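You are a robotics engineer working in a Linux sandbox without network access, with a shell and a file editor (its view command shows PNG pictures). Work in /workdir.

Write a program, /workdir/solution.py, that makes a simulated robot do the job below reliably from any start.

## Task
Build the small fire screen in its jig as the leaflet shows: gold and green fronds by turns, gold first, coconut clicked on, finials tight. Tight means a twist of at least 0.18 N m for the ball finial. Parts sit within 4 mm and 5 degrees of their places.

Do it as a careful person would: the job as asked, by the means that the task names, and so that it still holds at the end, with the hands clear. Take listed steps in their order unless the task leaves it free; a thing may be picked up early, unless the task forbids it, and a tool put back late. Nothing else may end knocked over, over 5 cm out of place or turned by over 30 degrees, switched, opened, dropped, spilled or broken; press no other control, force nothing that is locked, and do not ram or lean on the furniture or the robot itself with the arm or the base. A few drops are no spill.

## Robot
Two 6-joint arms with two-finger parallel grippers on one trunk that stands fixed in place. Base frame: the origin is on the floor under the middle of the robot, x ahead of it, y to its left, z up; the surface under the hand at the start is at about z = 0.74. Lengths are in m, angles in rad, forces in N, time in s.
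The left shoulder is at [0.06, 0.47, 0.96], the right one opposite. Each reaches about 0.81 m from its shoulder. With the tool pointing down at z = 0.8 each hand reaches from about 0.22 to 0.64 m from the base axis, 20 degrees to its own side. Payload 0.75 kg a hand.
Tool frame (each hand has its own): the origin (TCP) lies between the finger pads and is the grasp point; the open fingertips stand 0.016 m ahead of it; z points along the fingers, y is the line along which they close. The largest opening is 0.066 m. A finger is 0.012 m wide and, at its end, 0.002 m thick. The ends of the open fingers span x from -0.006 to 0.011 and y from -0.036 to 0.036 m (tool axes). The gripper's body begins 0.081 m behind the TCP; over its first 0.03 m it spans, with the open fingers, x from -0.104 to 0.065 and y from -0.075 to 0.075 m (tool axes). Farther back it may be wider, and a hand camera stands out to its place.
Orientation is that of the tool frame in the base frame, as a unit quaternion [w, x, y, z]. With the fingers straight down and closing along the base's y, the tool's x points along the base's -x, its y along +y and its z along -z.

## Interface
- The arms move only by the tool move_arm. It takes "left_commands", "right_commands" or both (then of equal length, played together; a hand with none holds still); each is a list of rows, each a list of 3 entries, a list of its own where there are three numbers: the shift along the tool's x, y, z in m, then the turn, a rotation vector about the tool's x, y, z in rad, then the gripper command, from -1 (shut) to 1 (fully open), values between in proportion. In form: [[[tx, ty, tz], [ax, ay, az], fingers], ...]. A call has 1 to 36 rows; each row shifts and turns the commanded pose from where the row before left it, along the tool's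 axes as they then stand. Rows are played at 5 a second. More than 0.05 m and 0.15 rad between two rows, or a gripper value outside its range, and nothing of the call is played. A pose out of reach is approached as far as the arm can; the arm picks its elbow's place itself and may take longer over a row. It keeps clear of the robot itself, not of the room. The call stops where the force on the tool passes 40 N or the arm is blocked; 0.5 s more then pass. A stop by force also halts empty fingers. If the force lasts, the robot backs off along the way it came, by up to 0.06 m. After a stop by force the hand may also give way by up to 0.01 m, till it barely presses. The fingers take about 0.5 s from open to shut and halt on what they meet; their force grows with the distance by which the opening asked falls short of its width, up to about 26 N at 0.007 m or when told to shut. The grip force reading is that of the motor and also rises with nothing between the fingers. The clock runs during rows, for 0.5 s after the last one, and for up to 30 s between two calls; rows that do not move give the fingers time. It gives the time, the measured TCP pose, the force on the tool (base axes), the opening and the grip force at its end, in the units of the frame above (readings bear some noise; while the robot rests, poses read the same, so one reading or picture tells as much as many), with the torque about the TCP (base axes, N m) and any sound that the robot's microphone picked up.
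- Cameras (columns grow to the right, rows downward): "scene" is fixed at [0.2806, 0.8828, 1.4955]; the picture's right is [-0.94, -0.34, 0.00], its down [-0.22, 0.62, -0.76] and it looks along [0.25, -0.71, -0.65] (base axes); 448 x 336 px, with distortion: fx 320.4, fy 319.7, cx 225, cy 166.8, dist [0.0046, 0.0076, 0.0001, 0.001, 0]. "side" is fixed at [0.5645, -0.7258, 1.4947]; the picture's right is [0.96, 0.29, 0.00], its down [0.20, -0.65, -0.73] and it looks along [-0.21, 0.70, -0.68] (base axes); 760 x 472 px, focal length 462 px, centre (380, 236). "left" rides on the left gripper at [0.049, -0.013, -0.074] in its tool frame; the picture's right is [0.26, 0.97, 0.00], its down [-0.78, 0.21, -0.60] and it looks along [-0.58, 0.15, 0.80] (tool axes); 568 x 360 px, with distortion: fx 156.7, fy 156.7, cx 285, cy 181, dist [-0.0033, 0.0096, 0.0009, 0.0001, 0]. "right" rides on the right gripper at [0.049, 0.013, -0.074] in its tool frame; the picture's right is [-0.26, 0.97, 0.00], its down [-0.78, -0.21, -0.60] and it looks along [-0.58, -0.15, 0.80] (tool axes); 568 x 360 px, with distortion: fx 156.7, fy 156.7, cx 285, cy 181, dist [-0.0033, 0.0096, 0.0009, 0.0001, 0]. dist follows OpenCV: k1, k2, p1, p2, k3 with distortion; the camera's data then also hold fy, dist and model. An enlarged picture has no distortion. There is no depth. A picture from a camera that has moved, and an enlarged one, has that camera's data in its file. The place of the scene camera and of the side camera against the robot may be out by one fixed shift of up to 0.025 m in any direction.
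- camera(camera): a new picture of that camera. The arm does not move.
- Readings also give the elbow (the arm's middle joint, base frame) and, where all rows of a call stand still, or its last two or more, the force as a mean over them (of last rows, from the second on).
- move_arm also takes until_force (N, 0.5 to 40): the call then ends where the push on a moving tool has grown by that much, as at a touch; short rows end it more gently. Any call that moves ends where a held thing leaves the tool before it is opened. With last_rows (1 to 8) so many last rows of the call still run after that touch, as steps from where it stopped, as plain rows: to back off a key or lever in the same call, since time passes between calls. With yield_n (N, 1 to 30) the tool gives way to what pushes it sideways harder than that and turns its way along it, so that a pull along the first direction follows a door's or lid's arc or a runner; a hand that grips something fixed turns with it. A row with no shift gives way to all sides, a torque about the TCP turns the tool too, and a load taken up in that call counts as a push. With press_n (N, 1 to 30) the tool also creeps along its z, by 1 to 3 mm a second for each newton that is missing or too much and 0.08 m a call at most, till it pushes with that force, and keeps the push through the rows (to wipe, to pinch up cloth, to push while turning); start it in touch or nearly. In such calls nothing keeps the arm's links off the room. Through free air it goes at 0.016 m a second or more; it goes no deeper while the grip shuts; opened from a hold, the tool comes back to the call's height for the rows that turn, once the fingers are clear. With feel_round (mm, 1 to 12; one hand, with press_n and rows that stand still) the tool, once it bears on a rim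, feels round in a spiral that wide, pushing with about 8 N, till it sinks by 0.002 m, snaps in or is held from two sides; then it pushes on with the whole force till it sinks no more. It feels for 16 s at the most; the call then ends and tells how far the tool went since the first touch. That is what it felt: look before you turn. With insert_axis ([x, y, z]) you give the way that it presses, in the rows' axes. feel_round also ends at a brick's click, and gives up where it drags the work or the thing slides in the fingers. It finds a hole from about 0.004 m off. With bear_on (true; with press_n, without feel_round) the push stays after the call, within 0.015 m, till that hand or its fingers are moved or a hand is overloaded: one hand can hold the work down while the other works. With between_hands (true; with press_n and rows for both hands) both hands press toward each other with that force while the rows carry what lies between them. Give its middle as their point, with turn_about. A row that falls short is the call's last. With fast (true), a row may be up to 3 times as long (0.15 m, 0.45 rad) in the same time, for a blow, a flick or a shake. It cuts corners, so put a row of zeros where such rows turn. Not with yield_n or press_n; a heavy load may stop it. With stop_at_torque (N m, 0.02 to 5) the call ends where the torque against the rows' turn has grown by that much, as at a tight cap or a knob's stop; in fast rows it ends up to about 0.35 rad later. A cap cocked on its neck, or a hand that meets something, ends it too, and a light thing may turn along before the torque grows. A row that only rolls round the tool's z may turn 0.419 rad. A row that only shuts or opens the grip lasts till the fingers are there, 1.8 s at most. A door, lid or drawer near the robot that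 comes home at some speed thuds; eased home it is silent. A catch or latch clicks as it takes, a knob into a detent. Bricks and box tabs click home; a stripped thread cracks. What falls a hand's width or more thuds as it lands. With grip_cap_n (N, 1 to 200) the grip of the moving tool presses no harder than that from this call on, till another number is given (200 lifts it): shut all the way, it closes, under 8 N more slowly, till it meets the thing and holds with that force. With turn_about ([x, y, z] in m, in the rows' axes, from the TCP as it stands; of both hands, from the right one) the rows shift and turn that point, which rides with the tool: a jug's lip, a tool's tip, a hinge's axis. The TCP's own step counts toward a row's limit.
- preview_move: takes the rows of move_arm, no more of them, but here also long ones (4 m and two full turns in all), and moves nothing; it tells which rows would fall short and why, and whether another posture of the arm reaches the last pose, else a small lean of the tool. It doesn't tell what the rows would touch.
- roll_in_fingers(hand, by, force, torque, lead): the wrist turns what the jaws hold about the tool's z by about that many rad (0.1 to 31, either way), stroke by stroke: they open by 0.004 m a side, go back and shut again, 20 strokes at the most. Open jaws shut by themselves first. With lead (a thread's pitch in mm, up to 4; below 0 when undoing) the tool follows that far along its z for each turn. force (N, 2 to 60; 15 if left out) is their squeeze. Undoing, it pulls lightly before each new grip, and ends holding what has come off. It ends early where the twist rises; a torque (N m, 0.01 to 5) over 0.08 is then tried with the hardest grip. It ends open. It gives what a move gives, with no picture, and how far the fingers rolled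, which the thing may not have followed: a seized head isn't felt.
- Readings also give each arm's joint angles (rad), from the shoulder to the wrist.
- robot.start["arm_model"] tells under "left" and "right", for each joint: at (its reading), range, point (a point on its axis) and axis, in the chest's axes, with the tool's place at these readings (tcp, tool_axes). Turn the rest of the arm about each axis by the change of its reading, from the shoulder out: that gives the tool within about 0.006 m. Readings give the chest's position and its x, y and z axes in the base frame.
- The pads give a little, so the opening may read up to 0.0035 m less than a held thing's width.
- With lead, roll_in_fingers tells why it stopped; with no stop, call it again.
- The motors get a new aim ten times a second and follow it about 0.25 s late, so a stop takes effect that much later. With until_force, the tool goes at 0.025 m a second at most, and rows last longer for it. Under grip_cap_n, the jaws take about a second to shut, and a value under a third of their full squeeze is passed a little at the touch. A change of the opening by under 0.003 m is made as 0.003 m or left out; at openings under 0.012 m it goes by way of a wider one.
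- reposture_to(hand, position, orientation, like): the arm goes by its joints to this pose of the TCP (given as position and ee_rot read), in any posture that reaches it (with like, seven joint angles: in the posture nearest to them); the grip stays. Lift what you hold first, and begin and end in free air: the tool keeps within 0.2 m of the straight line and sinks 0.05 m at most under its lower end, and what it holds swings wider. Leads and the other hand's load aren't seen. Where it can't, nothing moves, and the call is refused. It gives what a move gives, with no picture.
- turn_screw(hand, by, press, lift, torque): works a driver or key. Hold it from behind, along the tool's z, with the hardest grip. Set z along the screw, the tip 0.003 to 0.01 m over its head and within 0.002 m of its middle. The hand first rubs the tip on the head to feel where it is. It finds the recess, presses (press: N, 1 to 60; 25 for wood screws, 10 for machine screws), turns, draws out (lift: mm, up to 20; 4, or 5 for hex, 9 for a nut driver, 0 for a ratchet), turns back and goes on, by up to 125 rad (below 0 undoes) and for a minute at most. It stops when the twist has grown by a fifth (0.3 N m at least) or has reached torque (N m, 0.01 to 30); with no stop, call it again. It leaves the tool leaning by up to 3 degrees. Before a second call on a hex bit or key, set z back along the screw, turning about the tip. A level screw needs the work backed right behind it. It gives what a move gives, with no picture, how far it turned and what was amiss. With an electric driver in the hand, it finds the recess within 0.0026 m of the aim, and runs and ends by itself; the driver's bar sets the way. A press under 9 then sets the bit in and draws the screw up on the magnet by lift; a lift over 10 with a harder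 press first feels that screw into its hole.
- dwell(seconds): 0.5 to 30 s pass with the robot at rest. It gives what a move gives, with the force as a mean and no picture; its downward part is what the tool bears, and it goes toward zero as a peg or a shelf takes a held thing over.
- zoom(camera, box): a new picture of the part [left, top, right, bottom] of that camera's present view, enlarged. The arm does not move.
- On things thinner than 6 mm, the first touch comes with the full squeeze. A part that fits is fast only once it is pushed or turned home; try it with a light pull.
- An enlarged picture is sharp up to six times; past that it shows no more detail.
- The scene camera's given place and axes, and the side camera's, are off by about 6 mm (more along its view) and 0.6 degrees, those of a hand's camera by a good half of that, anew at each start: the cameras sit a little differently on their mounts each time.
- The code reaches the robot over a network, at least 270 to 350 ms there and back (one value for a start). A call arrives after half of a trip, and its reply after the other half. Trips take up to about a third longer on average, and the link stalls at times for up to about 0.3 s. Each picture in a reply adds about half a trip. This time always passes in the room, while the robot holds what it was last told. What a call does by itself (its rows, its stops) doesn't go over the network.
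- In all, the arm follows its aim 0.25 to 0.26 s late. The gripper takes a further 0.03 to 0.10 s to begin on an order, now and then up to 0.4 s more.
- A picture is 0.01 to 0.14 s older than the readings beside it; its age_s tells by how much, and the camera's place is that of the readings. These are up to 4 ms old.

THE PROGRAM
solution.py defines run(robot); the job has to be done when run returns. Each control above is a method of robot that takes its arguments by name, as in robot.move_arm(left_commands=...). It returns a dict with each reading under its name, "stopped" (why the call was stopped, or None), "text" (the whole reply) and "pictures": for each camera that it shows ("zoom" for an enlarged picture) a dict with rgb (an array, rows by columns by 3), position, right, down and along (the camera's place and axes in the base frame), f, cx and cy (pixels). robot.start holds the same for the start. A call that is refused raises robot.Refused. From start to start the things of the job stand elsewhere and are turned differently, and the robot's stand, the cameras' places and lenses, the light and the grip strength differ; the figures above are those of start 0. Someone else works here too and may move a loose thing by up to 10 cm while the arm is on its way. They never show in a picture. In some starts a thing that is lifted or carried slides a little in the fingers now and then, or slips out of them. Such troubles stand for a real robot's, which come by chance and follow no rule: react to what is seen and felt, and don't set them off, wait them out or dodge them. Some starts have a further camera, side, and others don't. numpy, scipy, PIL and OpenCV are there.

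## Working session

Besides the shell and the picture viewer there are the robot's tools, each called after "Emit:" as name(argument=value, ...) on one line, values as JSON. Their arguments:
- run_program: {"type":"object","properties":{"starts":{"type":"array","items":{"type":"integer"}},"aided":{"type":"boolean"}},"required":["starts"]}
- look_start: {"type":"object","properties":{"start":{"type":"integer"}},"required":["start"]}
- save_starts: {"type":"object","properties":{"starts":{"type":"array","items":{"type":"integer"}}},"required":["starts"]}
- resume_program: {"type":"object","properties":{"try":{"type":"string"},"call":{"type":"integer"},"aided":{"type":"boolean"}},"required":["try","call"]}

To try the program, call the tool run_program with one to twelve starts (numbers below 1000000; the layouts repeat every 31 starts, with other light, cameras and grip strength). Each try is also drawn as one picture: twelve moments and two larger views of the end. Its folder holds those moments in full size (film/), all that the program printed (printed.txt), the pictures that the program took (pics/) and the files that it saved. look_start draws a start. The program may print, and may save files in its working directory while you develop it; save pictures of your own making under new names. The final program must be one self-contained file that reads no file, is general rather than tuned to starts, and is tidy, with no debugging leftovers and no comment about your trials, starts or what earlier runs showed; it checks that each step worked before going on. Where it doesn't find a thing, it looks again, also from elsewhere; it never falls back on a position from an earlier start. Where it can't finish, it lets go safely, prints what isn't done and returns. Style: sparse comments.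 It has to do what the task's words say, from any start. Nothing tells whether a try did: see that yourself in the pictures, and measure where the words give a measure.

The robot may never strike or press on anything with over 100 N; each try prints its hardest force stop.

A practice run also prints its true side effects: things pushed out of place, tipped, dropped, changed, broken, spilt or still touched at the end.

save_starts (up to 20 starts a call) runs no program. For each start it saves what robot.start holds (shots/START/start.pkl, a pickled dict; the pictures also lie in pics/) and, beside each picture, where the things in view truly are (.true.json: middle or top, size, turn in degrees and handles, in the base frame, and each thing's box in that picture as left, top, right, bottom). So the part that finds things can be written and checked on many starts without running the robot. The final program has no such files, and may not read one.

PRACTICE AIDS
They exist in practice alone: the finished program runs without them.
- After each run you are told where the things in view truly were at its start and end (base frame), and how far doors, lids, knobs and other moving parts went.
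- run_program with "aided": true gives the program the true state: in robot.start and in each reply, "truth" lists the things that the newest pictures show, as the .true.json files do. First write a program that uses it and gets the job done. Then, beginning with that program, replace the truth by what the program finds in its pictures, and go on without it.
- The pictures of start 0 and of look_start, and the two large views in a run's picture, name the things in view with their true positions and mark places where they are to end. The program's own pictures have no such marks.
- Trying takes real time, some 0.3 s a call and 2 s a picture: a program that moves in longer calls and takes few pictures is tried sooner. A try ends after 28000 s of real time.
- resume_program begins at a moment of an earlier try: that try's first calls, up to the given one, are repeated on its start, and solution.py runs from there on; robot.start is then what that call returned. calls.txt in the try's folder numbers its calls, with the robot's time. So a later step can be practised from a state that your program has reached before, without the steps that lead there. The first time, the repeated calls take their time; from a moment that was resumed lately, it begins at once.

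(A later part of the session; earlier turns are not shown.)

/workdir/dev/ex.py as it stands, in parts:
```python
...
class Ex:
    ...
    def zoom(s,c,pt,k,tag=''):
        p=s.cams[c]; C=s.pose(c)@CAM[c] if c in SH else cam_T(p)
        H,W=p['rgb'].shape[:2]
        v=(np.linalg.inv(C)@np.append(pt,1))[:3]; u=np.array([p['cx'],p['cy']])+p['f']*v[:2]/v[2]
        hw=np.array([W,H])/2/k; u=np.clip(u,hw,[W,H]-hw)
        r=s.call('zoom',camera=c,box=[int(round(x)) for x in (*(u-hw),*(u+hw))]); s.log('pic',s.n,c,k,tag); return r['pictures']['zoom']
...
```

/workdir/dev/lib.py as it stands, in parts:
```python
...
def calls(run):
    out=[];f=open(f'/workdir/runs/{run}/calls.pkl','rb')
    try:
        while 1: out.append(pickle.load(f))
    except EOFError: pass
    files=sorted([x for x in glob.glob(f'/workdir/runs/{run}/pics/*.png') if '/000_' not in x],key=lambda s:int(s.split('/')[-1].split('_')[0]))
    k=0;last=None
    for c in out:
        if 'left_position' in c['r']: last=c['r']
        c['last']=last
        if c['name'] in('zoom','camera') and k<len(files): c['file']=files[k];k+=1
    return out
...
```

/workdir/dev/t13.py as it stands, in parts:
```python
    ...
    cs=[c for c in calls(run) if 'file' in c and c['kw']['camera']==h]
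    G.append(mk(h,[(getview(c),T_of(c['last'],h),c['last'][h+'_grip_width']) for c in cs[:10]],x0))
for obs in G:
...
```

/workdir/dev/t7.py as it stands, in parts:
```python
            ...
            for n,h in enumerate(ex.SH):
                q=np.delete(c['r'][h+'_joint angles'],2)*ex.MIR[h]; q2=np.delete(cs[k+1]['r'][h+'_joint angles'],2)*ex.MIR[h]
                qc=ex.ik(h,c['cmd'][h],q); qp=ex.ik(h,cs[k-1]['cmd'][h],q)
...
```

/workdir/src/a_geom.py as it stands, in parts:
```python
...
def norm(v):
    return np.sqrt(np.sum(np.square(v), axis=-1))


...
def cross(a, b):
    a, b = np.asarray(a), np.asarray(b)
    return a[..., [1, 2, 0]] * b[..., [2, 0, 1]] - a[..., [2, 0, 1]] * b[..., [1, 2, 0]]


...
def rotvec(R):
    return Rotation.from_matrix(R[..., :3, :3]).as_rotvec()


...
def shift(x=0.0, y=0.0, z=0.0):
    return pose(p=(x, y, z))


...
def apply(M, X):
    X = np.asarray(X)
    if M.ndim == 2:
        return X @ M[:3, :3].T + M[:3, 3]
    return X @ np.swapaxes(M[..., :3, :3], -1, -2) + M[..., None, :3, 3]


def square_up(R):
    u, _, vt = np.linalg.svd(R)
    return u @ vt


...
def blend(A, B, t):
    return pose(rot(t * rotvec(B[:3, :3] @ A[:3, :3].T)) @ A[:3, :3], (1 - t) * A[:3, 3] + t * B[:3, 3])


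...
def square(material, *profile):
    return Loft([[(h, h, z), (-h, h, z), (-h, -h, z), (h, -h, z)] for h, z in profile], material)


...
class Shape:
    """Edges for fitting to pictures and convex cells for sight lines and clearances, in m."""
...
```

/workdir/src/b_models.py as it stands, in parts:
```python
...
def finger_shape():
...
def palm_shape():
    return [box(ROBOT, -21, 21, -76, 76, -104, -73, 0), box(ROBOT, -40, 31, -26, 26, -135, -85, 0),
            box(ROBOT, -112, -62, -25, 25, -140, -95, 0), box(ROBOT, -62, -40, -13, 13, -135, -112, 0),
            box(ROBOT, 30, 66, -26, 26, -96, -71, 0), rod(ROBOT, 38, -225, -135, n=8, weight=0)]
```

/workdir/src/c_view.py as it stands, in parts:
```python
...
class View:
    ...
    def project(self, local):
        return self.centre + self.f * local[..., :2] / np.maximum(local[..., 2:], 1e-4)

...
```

View /workdir/v/a.png

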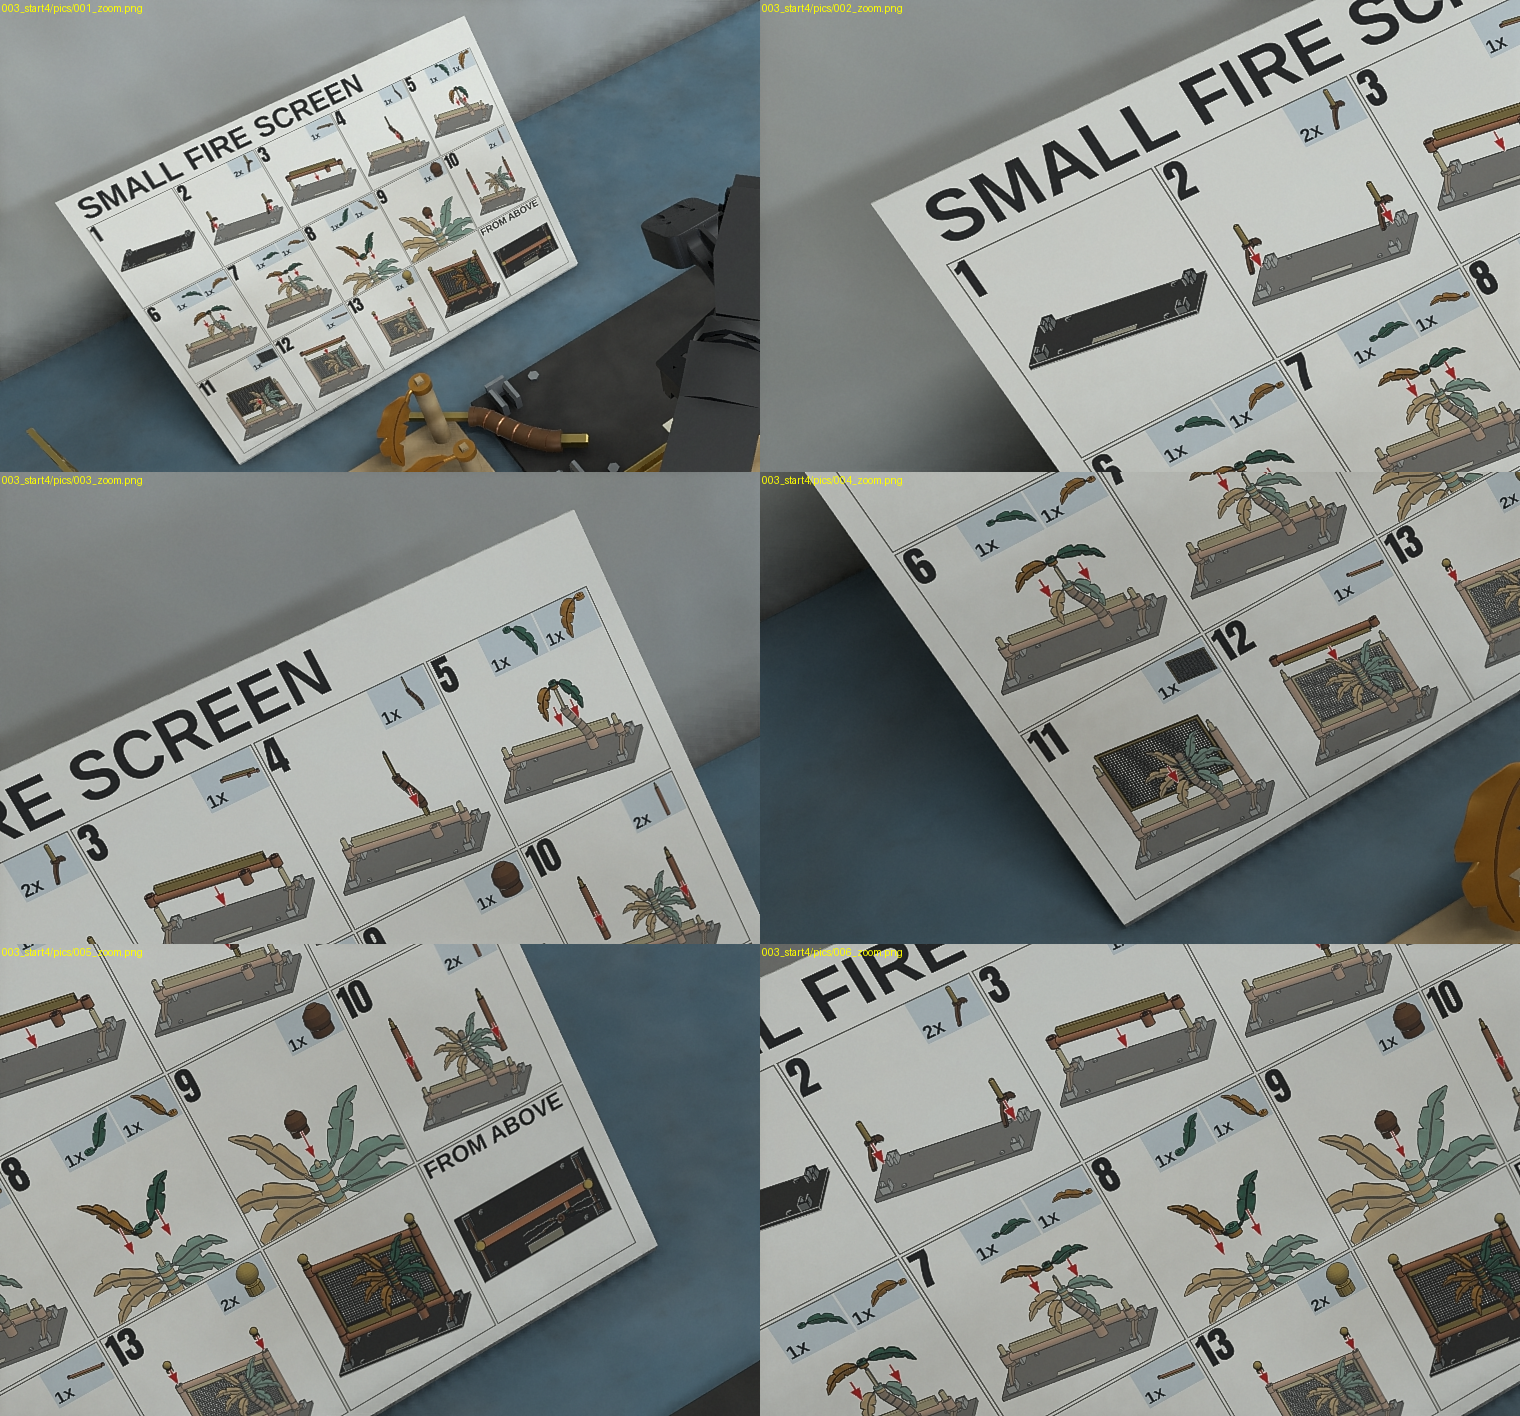

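```bash
cd /workdir; cat > src/d_fit.py <<'EOF'
# ---------------------------------------------------------------- estimation

STRAY = 0.05


def adjoint(M):
    A = np.zeros((6, 6))
    A[:3, :3] = A[3:, 3:] = M[:3, :3]
    A[3:, :3] = cross(M[:3, 3], M[:3, :3].T).T
    return A


def doubt(turn, move, about=np.eye(4)):
    """Covariance of a twist, from deviations in degrees and mm along the axes of a frame."""
    root = adjoint(about) * np.concatenate([np.ones(3) * turn * DEG, np.ones(3) * move * MM])
    return root @ root.T


def block(slot):
    return slice(6 * slot, 6 * slot + 6)


class Belief:
    """All uncertain poses and joint offsets, in slots of six unknowns, with their joint covariance."""

    def __init__(self):
        self.values, self.P = [], np.zeros((0, 0))

    def add(self, value, covariance):
        self.values.append(value)
        self.P = np.pad(self.P, (0, 6))
        self.P[-6:, -6:] = covariance
        return len(self.values) - 1

    def assign(self, slot, value, covariance, rates=None):
        """Gives a slot a new value whose error is rates times the old errors, plus a fresh one."""
        rates = np.zeros((6, len(self.P))) if rates is None else rates
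        shared, i = rates @ self.P, block(slot)
        self.P[i], self.P[:, i] = shared, shared.T
        self.P[i, i] = shared @ rates.T + covariance
        self.values[slot] = value

    def fade(self, old, new, keep, covariance):
        rates = np.zeros((6, len(self.P)))
        rates[:, block(old)] = keep * np.eye(6)
        self.assign(new, blend(np.eye(4), self.values[old], keep), (1 - keep ** 2) * covariance, rates)

    def modes(self, rates):
        """Independent changes of the unknowns, each of one deviation, that show in the given rates."""
        used = np.flatnonzero(rates.any(0))
        basis = rates[:, used] if len(rates) < len(used) else np.eye(len(used))
        shared = self.P[:, used] @ basis.T
        power, axes = np.linalg.eigh(basis @ shared[used])
        return shared @ axes[:, power > 1e-12] / np.sqrt(power[power > 1e-12])

    def nudge(self, start, change):
        self.values = [v + d if v.ndim == 1 else v @ pose(rot(d[:3]), rot(d[:3] / 2) @ d[3:])
                       for v, d in zip(start, change.reshape(-1, 6))]

    def state(self):
        return list(self.values), self.P.copy()

    def restore(self, state):
        self.values, self.P = list(state[0]), state[1].copy()


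class Frame:
    """A pose that rides on its parent: a slot of the belief, or a fixed offset."""

    def __init__(self, belief, parent, slot=None, offset=None, shape=None):
        self.belief, self.parent, self.slot, self.offset, self.shape = belief, parent, slot, offset, shape

    @property
    def local(self):
        return self.offset if self.slot is None else self.belief.values[self.slot]

    @property
    def pose(self):
        return self.local if self.parent is None else self.parent.pose @ self.local

    def own_rates(self):
        return adjoint(self.pose)

    def rates(self):
        """Twist in the base frame per error of each unknown."""
        A = np.zeros((6, len(self.belief.P))) if self.parent is None else self.parent.rates()
        if self.slot is not None:
            A[:, block(self.slot)] = self.own_rates()
        return A

    def put(self, parent, local, covariance):
        self.parent = parent
        self.belief.assign(self.slot, local, covariance)

    def attach(self, parent, covariance):
        M = self.pose
        rates = adjoint(inv(M)) @ (self.rates() - parent.rates())
        self.parent = parent
        self.belief.assign(self.slot, inv(parent.pose) @ M, covariance, rates)

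    def loosen(self, covariance):
        self.belief.P[block(self.slot), block(self.slot)] += covariance


def edge_support(miss, score, sigma):
    return score * np.exp(-0.5 * np.minimum((miss / sigma[:, None]) ** 2, 40))


def climb(J, offset, score, weight, noise, starts, widths):
    """Expectation maximisation over edge candidates from several starts; unknowns have a unit prior."""
    z, eye = starts, np.eye(J.shape[1])
    for width in widths:
        sigma = np.hypot(noise, width)
        like = edge_support(offset - (z @ J.T)[..., None], score, 1.6 * sigma)
        like /= like.sum(-1, keepdims=True) + STRAY
        gain = weight / sigma ** 2
        H = (J.T * (gain * like.sum(-1))[:, None]) @ J + eye
        z = np.linalg.solve(H, ((gain * np.sum(like * offset, -1)) @ J)[..., None])[..., 0]
    like = edge_support(offset - (z @ J.T)[..., None], score, 1.6 * sigma).sum(-1)
    merit = np.log1p(like / STRAY) @ weight - 0.5 * np.sum(z * z, 1)
    best = np.argmax(merit)
    return z[best], H[best], like[best]


def search(J, offset, score, weight, noise, rng, tries):
    """The likeliest unknowns, sought from many starts along the few directions that move the edges most."""
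    power, modes = np.linalg.eigh(J.T @ J / len(J))
    modes = modes[:, power > 0.1][:, -12:]
    if modes.shape[1] == 0:
        return np.zeros(J.shape[1])
    step = max(1, len(J) // 400)
    J, offset, score, weight, noise = (v[::step] for v in (J, offset, score, weight * step, noise))
    K = J @ modes
    spread = norm(K)
    rest = np.sqrt(np.maximum(norm(J) ** 2 - spread ** 2, 0))
    starts = rng.normal(size=(tries, modes.shape[1])) * (np.arange(tries) > 0)[:, None]
    widths = [spread * k for k in (0.3, 0.25, 0.2, 0.14, 0.1, 0.07, 0.04, 0.03)]
    return modes @ climb(K, offset, score, weight, np.hypot(noise, rest), starts, widths)[0]
EOF
cat > src/e_arm.py <<'EOF'
# ---------------------------------------------------------------- arms

UPPER_ARM, ELBOW_OFFSET, FOREARM, HAND = 0.30585, 0.19595, 0.3, 0.19974
LOWEST = np.array([-3.05, -1.81, 0.04, -3.05, -1.83, -3.05])
HIGHEST = np.array([3.05, 1.22, 3.1, 3.05, 2.19, 3.05])
SOFTNESS = np.array([2.4, 2.42, 2.23, 11.4, 6.4, 20.0]) * 1e-3  # rad per N m
WIDE_OPEN = 0.066
PLAY = doubt(0.2, 0.7)
FINGERS = [Shape([s.at(R=np.diag([1, side, 1])) for s in finger_shape()]) for side in (1, -1)]
PALM = Shape(palm_shape())
LINK = Shape([rod(ROBOT, 48, -45, 320, n=8, weight=0)])


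def arm_links(q):
    """Poses of upper arm, forearm and tool as seen from the shoulder."""
    q = np.moveaxis(q, -1, 0)
    upper, fore = rz(q[0]) @ ry(q[1] + ELBOW_OFFSET), rz(q[0]) @ ry(q[1] + q[2])
    tool = fore @ rz(q[3]) @ ry(q[4]) @ rz(q[5])
    elbow = UPPER_ARM * upper[..., 2]
    return pose(upper), pose(fore, elbow), pose(tool, elbow + FOREARM * fore[..., 2] + HAND * tool[..., 2])


def joint_twists(q):
    """Axis and moment of each joint, one per row."""
    upper, fore, tool = arm_links(q)
    elbow, wrist = fore[:3, 3], apply(tool, -HAND * EZ)
    axes = np.array([EZ, upper[:3, 1], upper[:3, 1], fore[:3, 2], fore[:3, :3] @ rz(q[3])[:, 1], tool[:3, 2]])
    return np.column_stack([axes, cross([0 * EZ, 0 * EZ, elbow, wrist, wrist, wrist], axes)])


def joint_torques(twists, point, force):
    return twists @ np.concatenate([cross(point, force), force])


def arm_angles(T, bend):
    """Joint angles for tool poses as seen from the shoulder, with the wrist bent to the side given by bend."""
    wrist = T[..., :3, 3] - HAND * T[..., :3, 2]
    d = np.clip(norm(wrist), 0.05, UPPER_ARM + FOREARM - 1e-9)
    lean = np.arctan2(norm(wrist[..., :2]), wrist[..., 2])
    upper = lean - np.arccos((UPPER_ARM ** 2 + d * d - FOREARM ** 2) / (2 * UPPER_ARM * d)) - ELBOW_OFFSET
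    fore = lean + np.arccos((FOREARM ** 2 + d * d - UPPER_ARM ** 2) / (2 * FOREARM * d))
    waist = np.arctan2(wrist[..., 1], wrist[..., 0])
    W = np.swapaxes(rz(waist) @ ry(fore), -1, -2) @ T[..., :3, :3]
    angles = (waist, upper, fore - upper, np.arctan2(bend * W[..., 1, 2], bend * W[..., 0, 2]),
              bend * np.arccos(np.clip(W[..., 2, 2], -1, 1)), np.arctan2(bend * W[..., 2, 1], -bend * W[..., 2, 0]))
    return np.stack(np.broadcast_arrays(*angles), -1)


def leeway(q):
    """How far the joints are from their limits, a straight elbow and a straight wrist."""
    limits = np.minimum(q - LOWEST, HIGHEST - q).min(-1)
    return np.minimum(limits, np.minimum(0.6 * (q[..., 2] - ELBOW_OFFSET - 0.2), np.abs(q[..., 4]) - 0.1))


class Joints(Frame):
    def __init__(self, parent, slot, q):
        super().__init__(parent.belief, parent, slot)
        self.q, self.offsets, self.cached = q, None, None

    def current(self):
        if self.offsets is not self.belief.values[self.slot]:
            self.offsets = self.belief.values[self.slot]
            self.cached = arm_links(self.q + self.offsets)[2], joint_twists(self.q + self.offsets).T
        return self.cached

    @property
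    def local(self):
        return self.current()[0]

    def own_rates(self):
        return adjoint(self.parent.pose) @ self.current()[1]


class Arm:
    """Relates readings to true poses, and wanted joint angles to the commands that give them."""

    def __init__(self, belief, name, start):
        self.belief, self.name, self.side = belief, name, 1 if name == 'left' else -1
        self.signs = np.array([-self.side, 1, 1, -self.side, 1, -self.side])
        self.shoulder = np.array([0.06, 0.47 * self.side, 0.96])
        s = self.side
        mount = pose(square_up([[0.257 * s, -0.7756, -0.5767], [0.9664, 0.206 * s, 0.153 * s], [0, -0.5966, 0.8025]]),
                     (0.0485, -0.013 * s, -0.0737))
        self.base = Frame(belief, None, belief.add(pose(p=self.shoulder), doubt(0.3, 4)))
        self.offsets = belief.add(np.zeros(6), np.diag(np.square([0.015, 0.015, 0.015, 0.033, 0.033, 0.033])))
        self.mount = belief.add(mount, doubt(0.5, (3.5, 3.5, 6)))
        self.play_slots = [belief.add(np.eye(4), PLAY) for _ in range(7)]
        self.held, self.pictured, self.opening = None, False, WIDE_OPEN
        self.sense, self.push = np.zeros(6), np.zeros(6)
        self.q = self.angles(start)
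        self.read(start)
        self.commanded = self.command_for(self.q)

    def angles(self, reply):
        """The coarse joint readings, refined by the finer position reading."""
        q = np.delete(reply[self.name + '_joint angles'], 2) * self.signs
        tip, twists = arm_links(q)[2][:3, 3], joint_twists(q)
        J = twists[:, 3:] + cross(twists[:, :3], tip)
        return q + J @ np.linalg.solve(J.T @ J + 0.04 * np.eye(3), reply[self.name + '_position'] - self.shoulder - tip)

    def read(self, reply):
        belief, q, old = self.belief, self.angles(reply), self.play_slots[0]
        travel = np.abs(q - self.q) @ [2, 2, 2, 1, 1, 1]
        if travel > 0.012:
            if self.pictured:
                self.play_slots, self.pictured = self.play_slots[1:] + [old], False
            belief.fade(old, self.play_slots[0], np.exp(-0.02 - 0.25 * travel), PLAY)
        self.q, self.width = q, reply[self.name + '_grip_width']
        self.tool = Frame(belief, Joints(self.base, self.offsets, q), self.play_slots[0])
        self.camera = Frame(belief, self.tool, self.mount)
        self.fingers = [Frame(belief, self.tool, offset=shift(y=side * self.width / 2), shape=shape)
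                        for side, shape in zip((1, -1), FINGERS)]
        self.solids = self.fingers + [Frame(belief, self.tool, offset=np.eye(4), shape=PALM)]
        self.solids += [Frame(belief, None, offset=M, shape=LINK) for M in self.links(q)[:2]]
        if self.held:
            self.held.parent = self.tool

    def links(self, q):
        upper, fore, tool = (self.base.pose @ M for M in arm_links(q + self.belief.values[self.offsets]))
        return upper, fore, tool @ self.tool.local

    def solve(self, T, bend=None):
        """The readings at which the tool truly has these poses."""
        offsets = self.belief.values[self.offsets]
        bend = np.sign(self.q[4] + offsets[4]) if bend is None else bend
        return arm_angles(inv(self.base.pose) @ T @ inv(self.tool.local), bend) - offsets

    def command_for(self, q):
        """The pose to command so that the soft joints come to rest at q despite weight, friction and the push."""
        upper, fore, tool = arm_links(q)
        twists, tip = joint_twists(q), tool[:3, 3]
        weights = [(7.75, apply(upper, 0.208 * EZ), 1), (7.26, apply(fore, 0.186 * EZ), 2),
                   (7.85, apply(tool, (-0.01, 0, -0.115)), 5)]
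        if self.held:
            weights.append((self.held.weight, apply(tool @ self.held.local, self.held.balance), 5))
        load = sum(joint_torques(twists, point, -w * EZ) * (np.arange(6) <= last) for w, point, last in weights)
        load = load - joint_torques(twists, tip, self.push[3:]) - twists[:, :3] @ self.push[:3]
        friction = (np.array([2.8, 3.2, 2.7, 3.2, 3.7, 2.8]) + [0, 1.45, 1.1, 0, 0, 0] * np.abs(load)) * 1e-3
        return arm_links(q - SOFTNESS * load - [0, 0.0012, 0, 0, 0, 0] + self.sense * friction)[2]

    def rows(self, path, openings):
        rows, last = [], self.q
        for q, opening in zip(path, openings):
            self.sense, last = np.clip(self.sense + (q - last) / 0.0003, -1, 1), q
            step = inv(self.commanded) @ self.command_for(q)
            step = blend(np.eye(4), step, 1 / max(1, norm(step[:3, 3]) / 0.0495, norm(rotvec(step)) / 0.149))
            rows.append([step[:3, 3].tolist(), rotvec(step).tolist(), float(np.clip(2 * opening / WIDE_OPEN - 1, -1, 1))])
            self.commanded, self.opening = self.commanded @ step, opening
        return rows

    def settle(self, trust):
        """Corrects the commanded pose, which is only reckoned, by where the free arm has come to rest."""
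        self.commanded = blend(self.commanded, self.command_for(self.q), trust)


def paced(corners, pace):
    """Joint angles, one set per row, along straight joint moves with the tool going about pace a row."""
    path = []
    for a, b in zip(corners[:-1], corners[1:]):
        T = arm_links(np.linspace(a, b, 9))[2]
        steps = inv(T[:-1]) @ T[1:]
        turn = min(0.125, 5 * pace)
        count = max(8 * norm(steps[:, :3, 3]).max() / pace, 8 * norm(rotvec(steps)).max() / turn, np.abs(b - a).max() / 0.16)
        path += list(np.linspace(a, b, int(count) + 2)[1:])
    before = path[-2] if len(path) > 1 else corners[0]
    return [0.7 * corners[0] + 0.3 * path[0], *path[:-1], 0.25 * before + 0.75 * path[-1], path[-1]]
EOF
cat > dev/rec.py <<'EOF'
"records all calls of a run"
import os,pickle,time,numpy as np,cv2
class Rec:
    def __init__(s,robot,n=0):
        s.robot=robot; s.start=robot.start; s.Refused=robot.Refused; s.n=n; s.t0=time.time(); s.time=robot.start.get('time_s',0); s.truth=robot.start.get('truth')
        s.num=int(os.getcwd().split('start')[-1].split('_')[0])
        s.f=open('log.txt','w'); s.save('start',{},robot.start)
    def log(s,*a):
        print(f'[{s.n} {s.time:.0f}s c{time.process_time():.0f}]',*a,file=s.f,flush=True)
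    def save(s,name,kw,r):
        d={k:v for k,v in r.items() if k!='pictures'}
        d['pictures']={c:{k:v for k,v in p.items() if k!='rgb'} for c,p in r.get('pictures',{}).items()}
        with open('calls.pkl','ab') as f: pickle.dump(dict(name=name,kw=kw,r=d,n=s.n,wall=time.time()-s.t0),f)
    def __getattr__(s,name):
        if name.startswith('_'): raise AttributeError(name)
        def call(**kw):
            try: r=getattr(s.robot,name)(**kw)
            except s.Refused as e: s.log('REFUSED',name,e); raise
            s.n+=1; s.time=r.get('time_s',s.time)
            if r.get('truth'): s.truth=r['truth']
            if r['stopped']: s.log('STOP',name,r['stopped'])
            s.save(name,kw,r); return r
        return call
EOF
cat > dev/e3.py <<'EOF'
from lib import *
from rec import Rec
np.set_printoptions(suppress=True,linewidth=200,precision=2)
def aim(p,head,pitch,roll=0): return pose(rz(head*DEG)@ry(np.pi-pitch*DEG)@rz(roll*DEG),p)
def survey_poses(s):
    return [aim((.30,.20*s,1.15),-20*s,20),aim((.50,.30*s,1.15),-20*s,20,140*s),aim((.52,.62*s,1.13),-80*s,25),aim((.36,.55*s,1.15),0,15),aim((.24,.36*s,1.10),-45*s,45)]
def run(robot):
    r=Rec(robot); B=Belief(); arms=[Arm(B,n,r.start) for n in('left','right')]
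    def play(paths,trust=.5):
        n=max(map(len,paths.values()))
        rep=r.move_arm(**{a.name+'_commands':a.rows(p+[p[-1]]*(n-len(p)),[a.opening]*n) for a,p in paths.items()})
        for a in arms: a.read(rep)
        for a,p in paths.items():
            E=arm_links(a.q)[2][:3,3]-arm_links(p[-1])[2][:3,3]
            r.log(a.name,n,'dq',(a.q-p[-1])*1e3,'mm',E*1e3,'q',a.q); a.settle(trust)
    def shot(c):
        H,W=r.start['pictures'][c]['rgb'].shape[:2]; r.zoom(camera=c,box=[0,0,W,H])
    play({a:paced([a.q,a.solve(shift(-.03,0,.1)@a.tool.pose)],.04) for a in arms},1)
    for k in range(5):
        play({a:paced([a.q,a.solve(survey_poses(a.side)[k])],.04) for a in arms})
        for a in arms: shot(a.name)
        if k==3:
            for c,p in r.start['pictures'].items():
                if c in('scene','side'):
                    v=View(p,c); u=v.project(apply(inv(v.told),np.array(list(itertools.product((.25,.75),(-.6,.75),(.74,.9))))))
                    lo,hi=np.maximum(u.min(0),0),np.minimum(u.max(0),v.size); r.zoom(camera=c,box=[int(x) for x in(*lo,*hi)])
    if r.num<33:
        a=arms[1]; rng=np.random.default_rng(1)
        T=aim((.45,-.1,1.1),40,45); play({a:paced([a.q,a.solve(T)],.04)})
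        for k in range(10): play({a:paced([a.q,a.solve(shift(*rng.normal(size=3)*(.002 if k%2 else .01))@a.tool.pose)],.01)})
        r.log('singular')
        for q3,q4,q5 in((0,-.6,0),(1.5,.6,-1.5),(-1,-.5,-1.5),(1,.9,1),(0,1,0)):
            q=a.q.copy(); q[3:]=q3,q4,q5; play({a:paced([a.q,q],.04)},0)
EOF
cat > solution.py <<'EOF'
import sys
sys.path.insert(0,'/workdir/dev')
from e3 import run
EOF
cd dev; python -c "
from e3 import *
st=pickle.load(open('../shots/0/start.pkl','rb'))
B=Belief(); arms=[Arm(B,n,st) for n in('left','right')]
for a in arms:
    print(a.q,a.solve(a.tool.pose),a.tool.pose[:3,3]*1e3)
    for T in survey_poses(a.side): q=a.solve(T); print(q,leeway(q))
P=np.array([[pickle.load(open(f'../shots/{s}/start.pkl','rb'))[h+'_position'] for h in('left','right')] for s in range(40)]); print(P.min(0),P.max(0))
"
```

```text
[-0.93  0.4   1.13 -0.    1.63 -0.93] [-0.93  0.4   1.13 -0.    1.63 -0.93] [ 339.94   93.86 1024.68]
[-0.95 -0.16  1.49  0.2   1.52 -0.58] 0.6540329421836814
[-0.37  0.2   1.04  0.01  1.55  2.42] 0.3868321570701258
[ 0.48  0.77  0.2  -0.54  2.24  1.55] -0.11993105005123633
[ 0.31 -0.29  1.6  -0.08  1.59  0.3 ] 0.6044490342190927
[-0.13 -0.97  2.33 -0.49  1.16  0.71] 0.7703678970774894
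[ 0.74  0.23  1.45 -0.    1.48  0.73] [ 0.74  0.23  1.45 -0.    1.48  0.73] [ 373.07 -186.5  1006.38]
[ 0.95 -0.16  1.49 -0.2   1.52  0.58] 0.6540329421836814
[ 0.37  0.2   1.04 -0.01  1.55 -2.42] 0.3868321570701258
[-0.48  0.77  0.2   0.54  2.24 -1.55] -0.11993105005123633
[-0.31 -0.29  1.6   0.08  1.59 -0.3 ] 0.6044490342190927
[ 0.13 -0.97  2.33  0.49  1.16 -0.71] 0.7703678970774894
[[ 0.26  0.02  0.96]
 [ 0.26 -0.7   0.98]] [[ 0.4   0.28  1.08]
 [ 0.46 -0.08  1.09]]
```

```bash
cd /workdir/dev; sed -i 's/aim((.52,.62\*s,1.13),-80\*s,25)/aim((.46,.56*s,1.12),-60*s,25)/' e3.py; sed -i 's/a.solve(shift(-.03,0,.1)@a.tool.pose)/a.q-[0,.25,0,0,0,0]/' e3.py; python -c "
from e3 import *
for s in range(0,40,3):
  st=pickle.load(open(f'../shots/{s}/start.pkl','rb'))
  B=Belief(); arms=[Arm(B,n,st) for n in('left','right')]
  print(s,[a.q for a in arms])
for T in survey_poses(1): q=arms[0].solve(T); print(q,leeway(q))
"
```

```text
0 [array([-0.93,  0.4 ,  1.13, -0.  ,  1.63, -0.93]), array([ 0.74,  0.23,  1.45, -0.  ,  1.48,  0.73])]
3 [array([-0.76,  0.32,  1.38, -0.  ,  1.45, -0.75]), array([ 0.87,  0.06,  1.45, -0.  ,  1.64,  0.87])]
6 [array([-0.93,  0.41,  1.09, -0.  ,  1.66, -0.93]), array([ 0.71,  0.14,  1.4 , -0.  ,  1.62,  0.71])]
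9 [array([-0.69,  0.04,  1.55,  0.  ,  1.57, -0.68]), array([ 0.95,  0.47,  1.05, -0.  ,  1.63,  0.94])]
12 [array([-0.77,  0.36,  1.33, -0.  ,  1.46, -0.76]), array([ 0.88,  0.16,  1.39, -0.  ,  1.61,  0.88])]
15 [array([-1.06,  0.3 ,  1.13, -0.  ,  1.73, -1.06]), array([ 0.73,  0.22,  1.5 , -0.  ,  1.44,  0.73])]
18 [array([-0.89,  0.19,  1.49,  0.  ,  1.48, -0.89]), array([ 0.88,  0.14,  1.41, -0.  ,  1.6 ,  0.88])]
21 [array([-0.74,  0.24,  1.41,  0.  ,  1.51, -0.73]), array([ 0.91,  0.29,  1.23, -0.  ,  1.63,  0.9 ])]
24 [array([-0.51,  0.13,  1.64, -0.  ,  1.38, -0.5 ]), array([ 0.91,  0.28,  1.29, -0.  ,  1.59,  0.9 ])]
27 [array([-0.91,  0.31,  1.26, -0.  ,  1.59, -0.91]), array([ 1.05,  0.24,  1.24, -0.  ,  1.68,  1.05])]
30 [array([-1.07,  0.36,  1.02,  0.  ,  1.78, -1.06]), array([ 0.73,  0.23,  1.42, -0.  ,  1.52,  0.73])]
33 [array([-0.99,  0.72,  0.68,  0.  ,  1.76, -0.99]), array([ 0.31,  0.11,  1.53, -0.  ,  1.52,  0.31])]
36 [array([-1.06,  0.3 ,  1.15, -0.  ,  1.71, -1.05]), array([ 0.62,  0.22,  1.46, -0.  ,  1.47,  0.61])]
39 [array([-0.89,  0.19,  1.47, -0.  ,  1.5 , -0.88]), array([ 0.9 ,  0.22,  1.45, -0.  ,  1.49,  0.89])]
[-0.95 -0.16  1.49  0.2   1.52 -0.58] 0.6540329421836814
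[-0.37  0.2   1.04  0.01  1.55  2.42] 0.3868321570701258
[ 0.43  0.13  1.27 -0.44  1.69  1.41] 0.5042282037583163
[ 0.31 -0.29  1.6  -0.08  1.59  0.3 ] 0.6044490342190927
[-0.13 -0.97  2.33 -0.49  1.16  0.71] 0.7703678970774894
```

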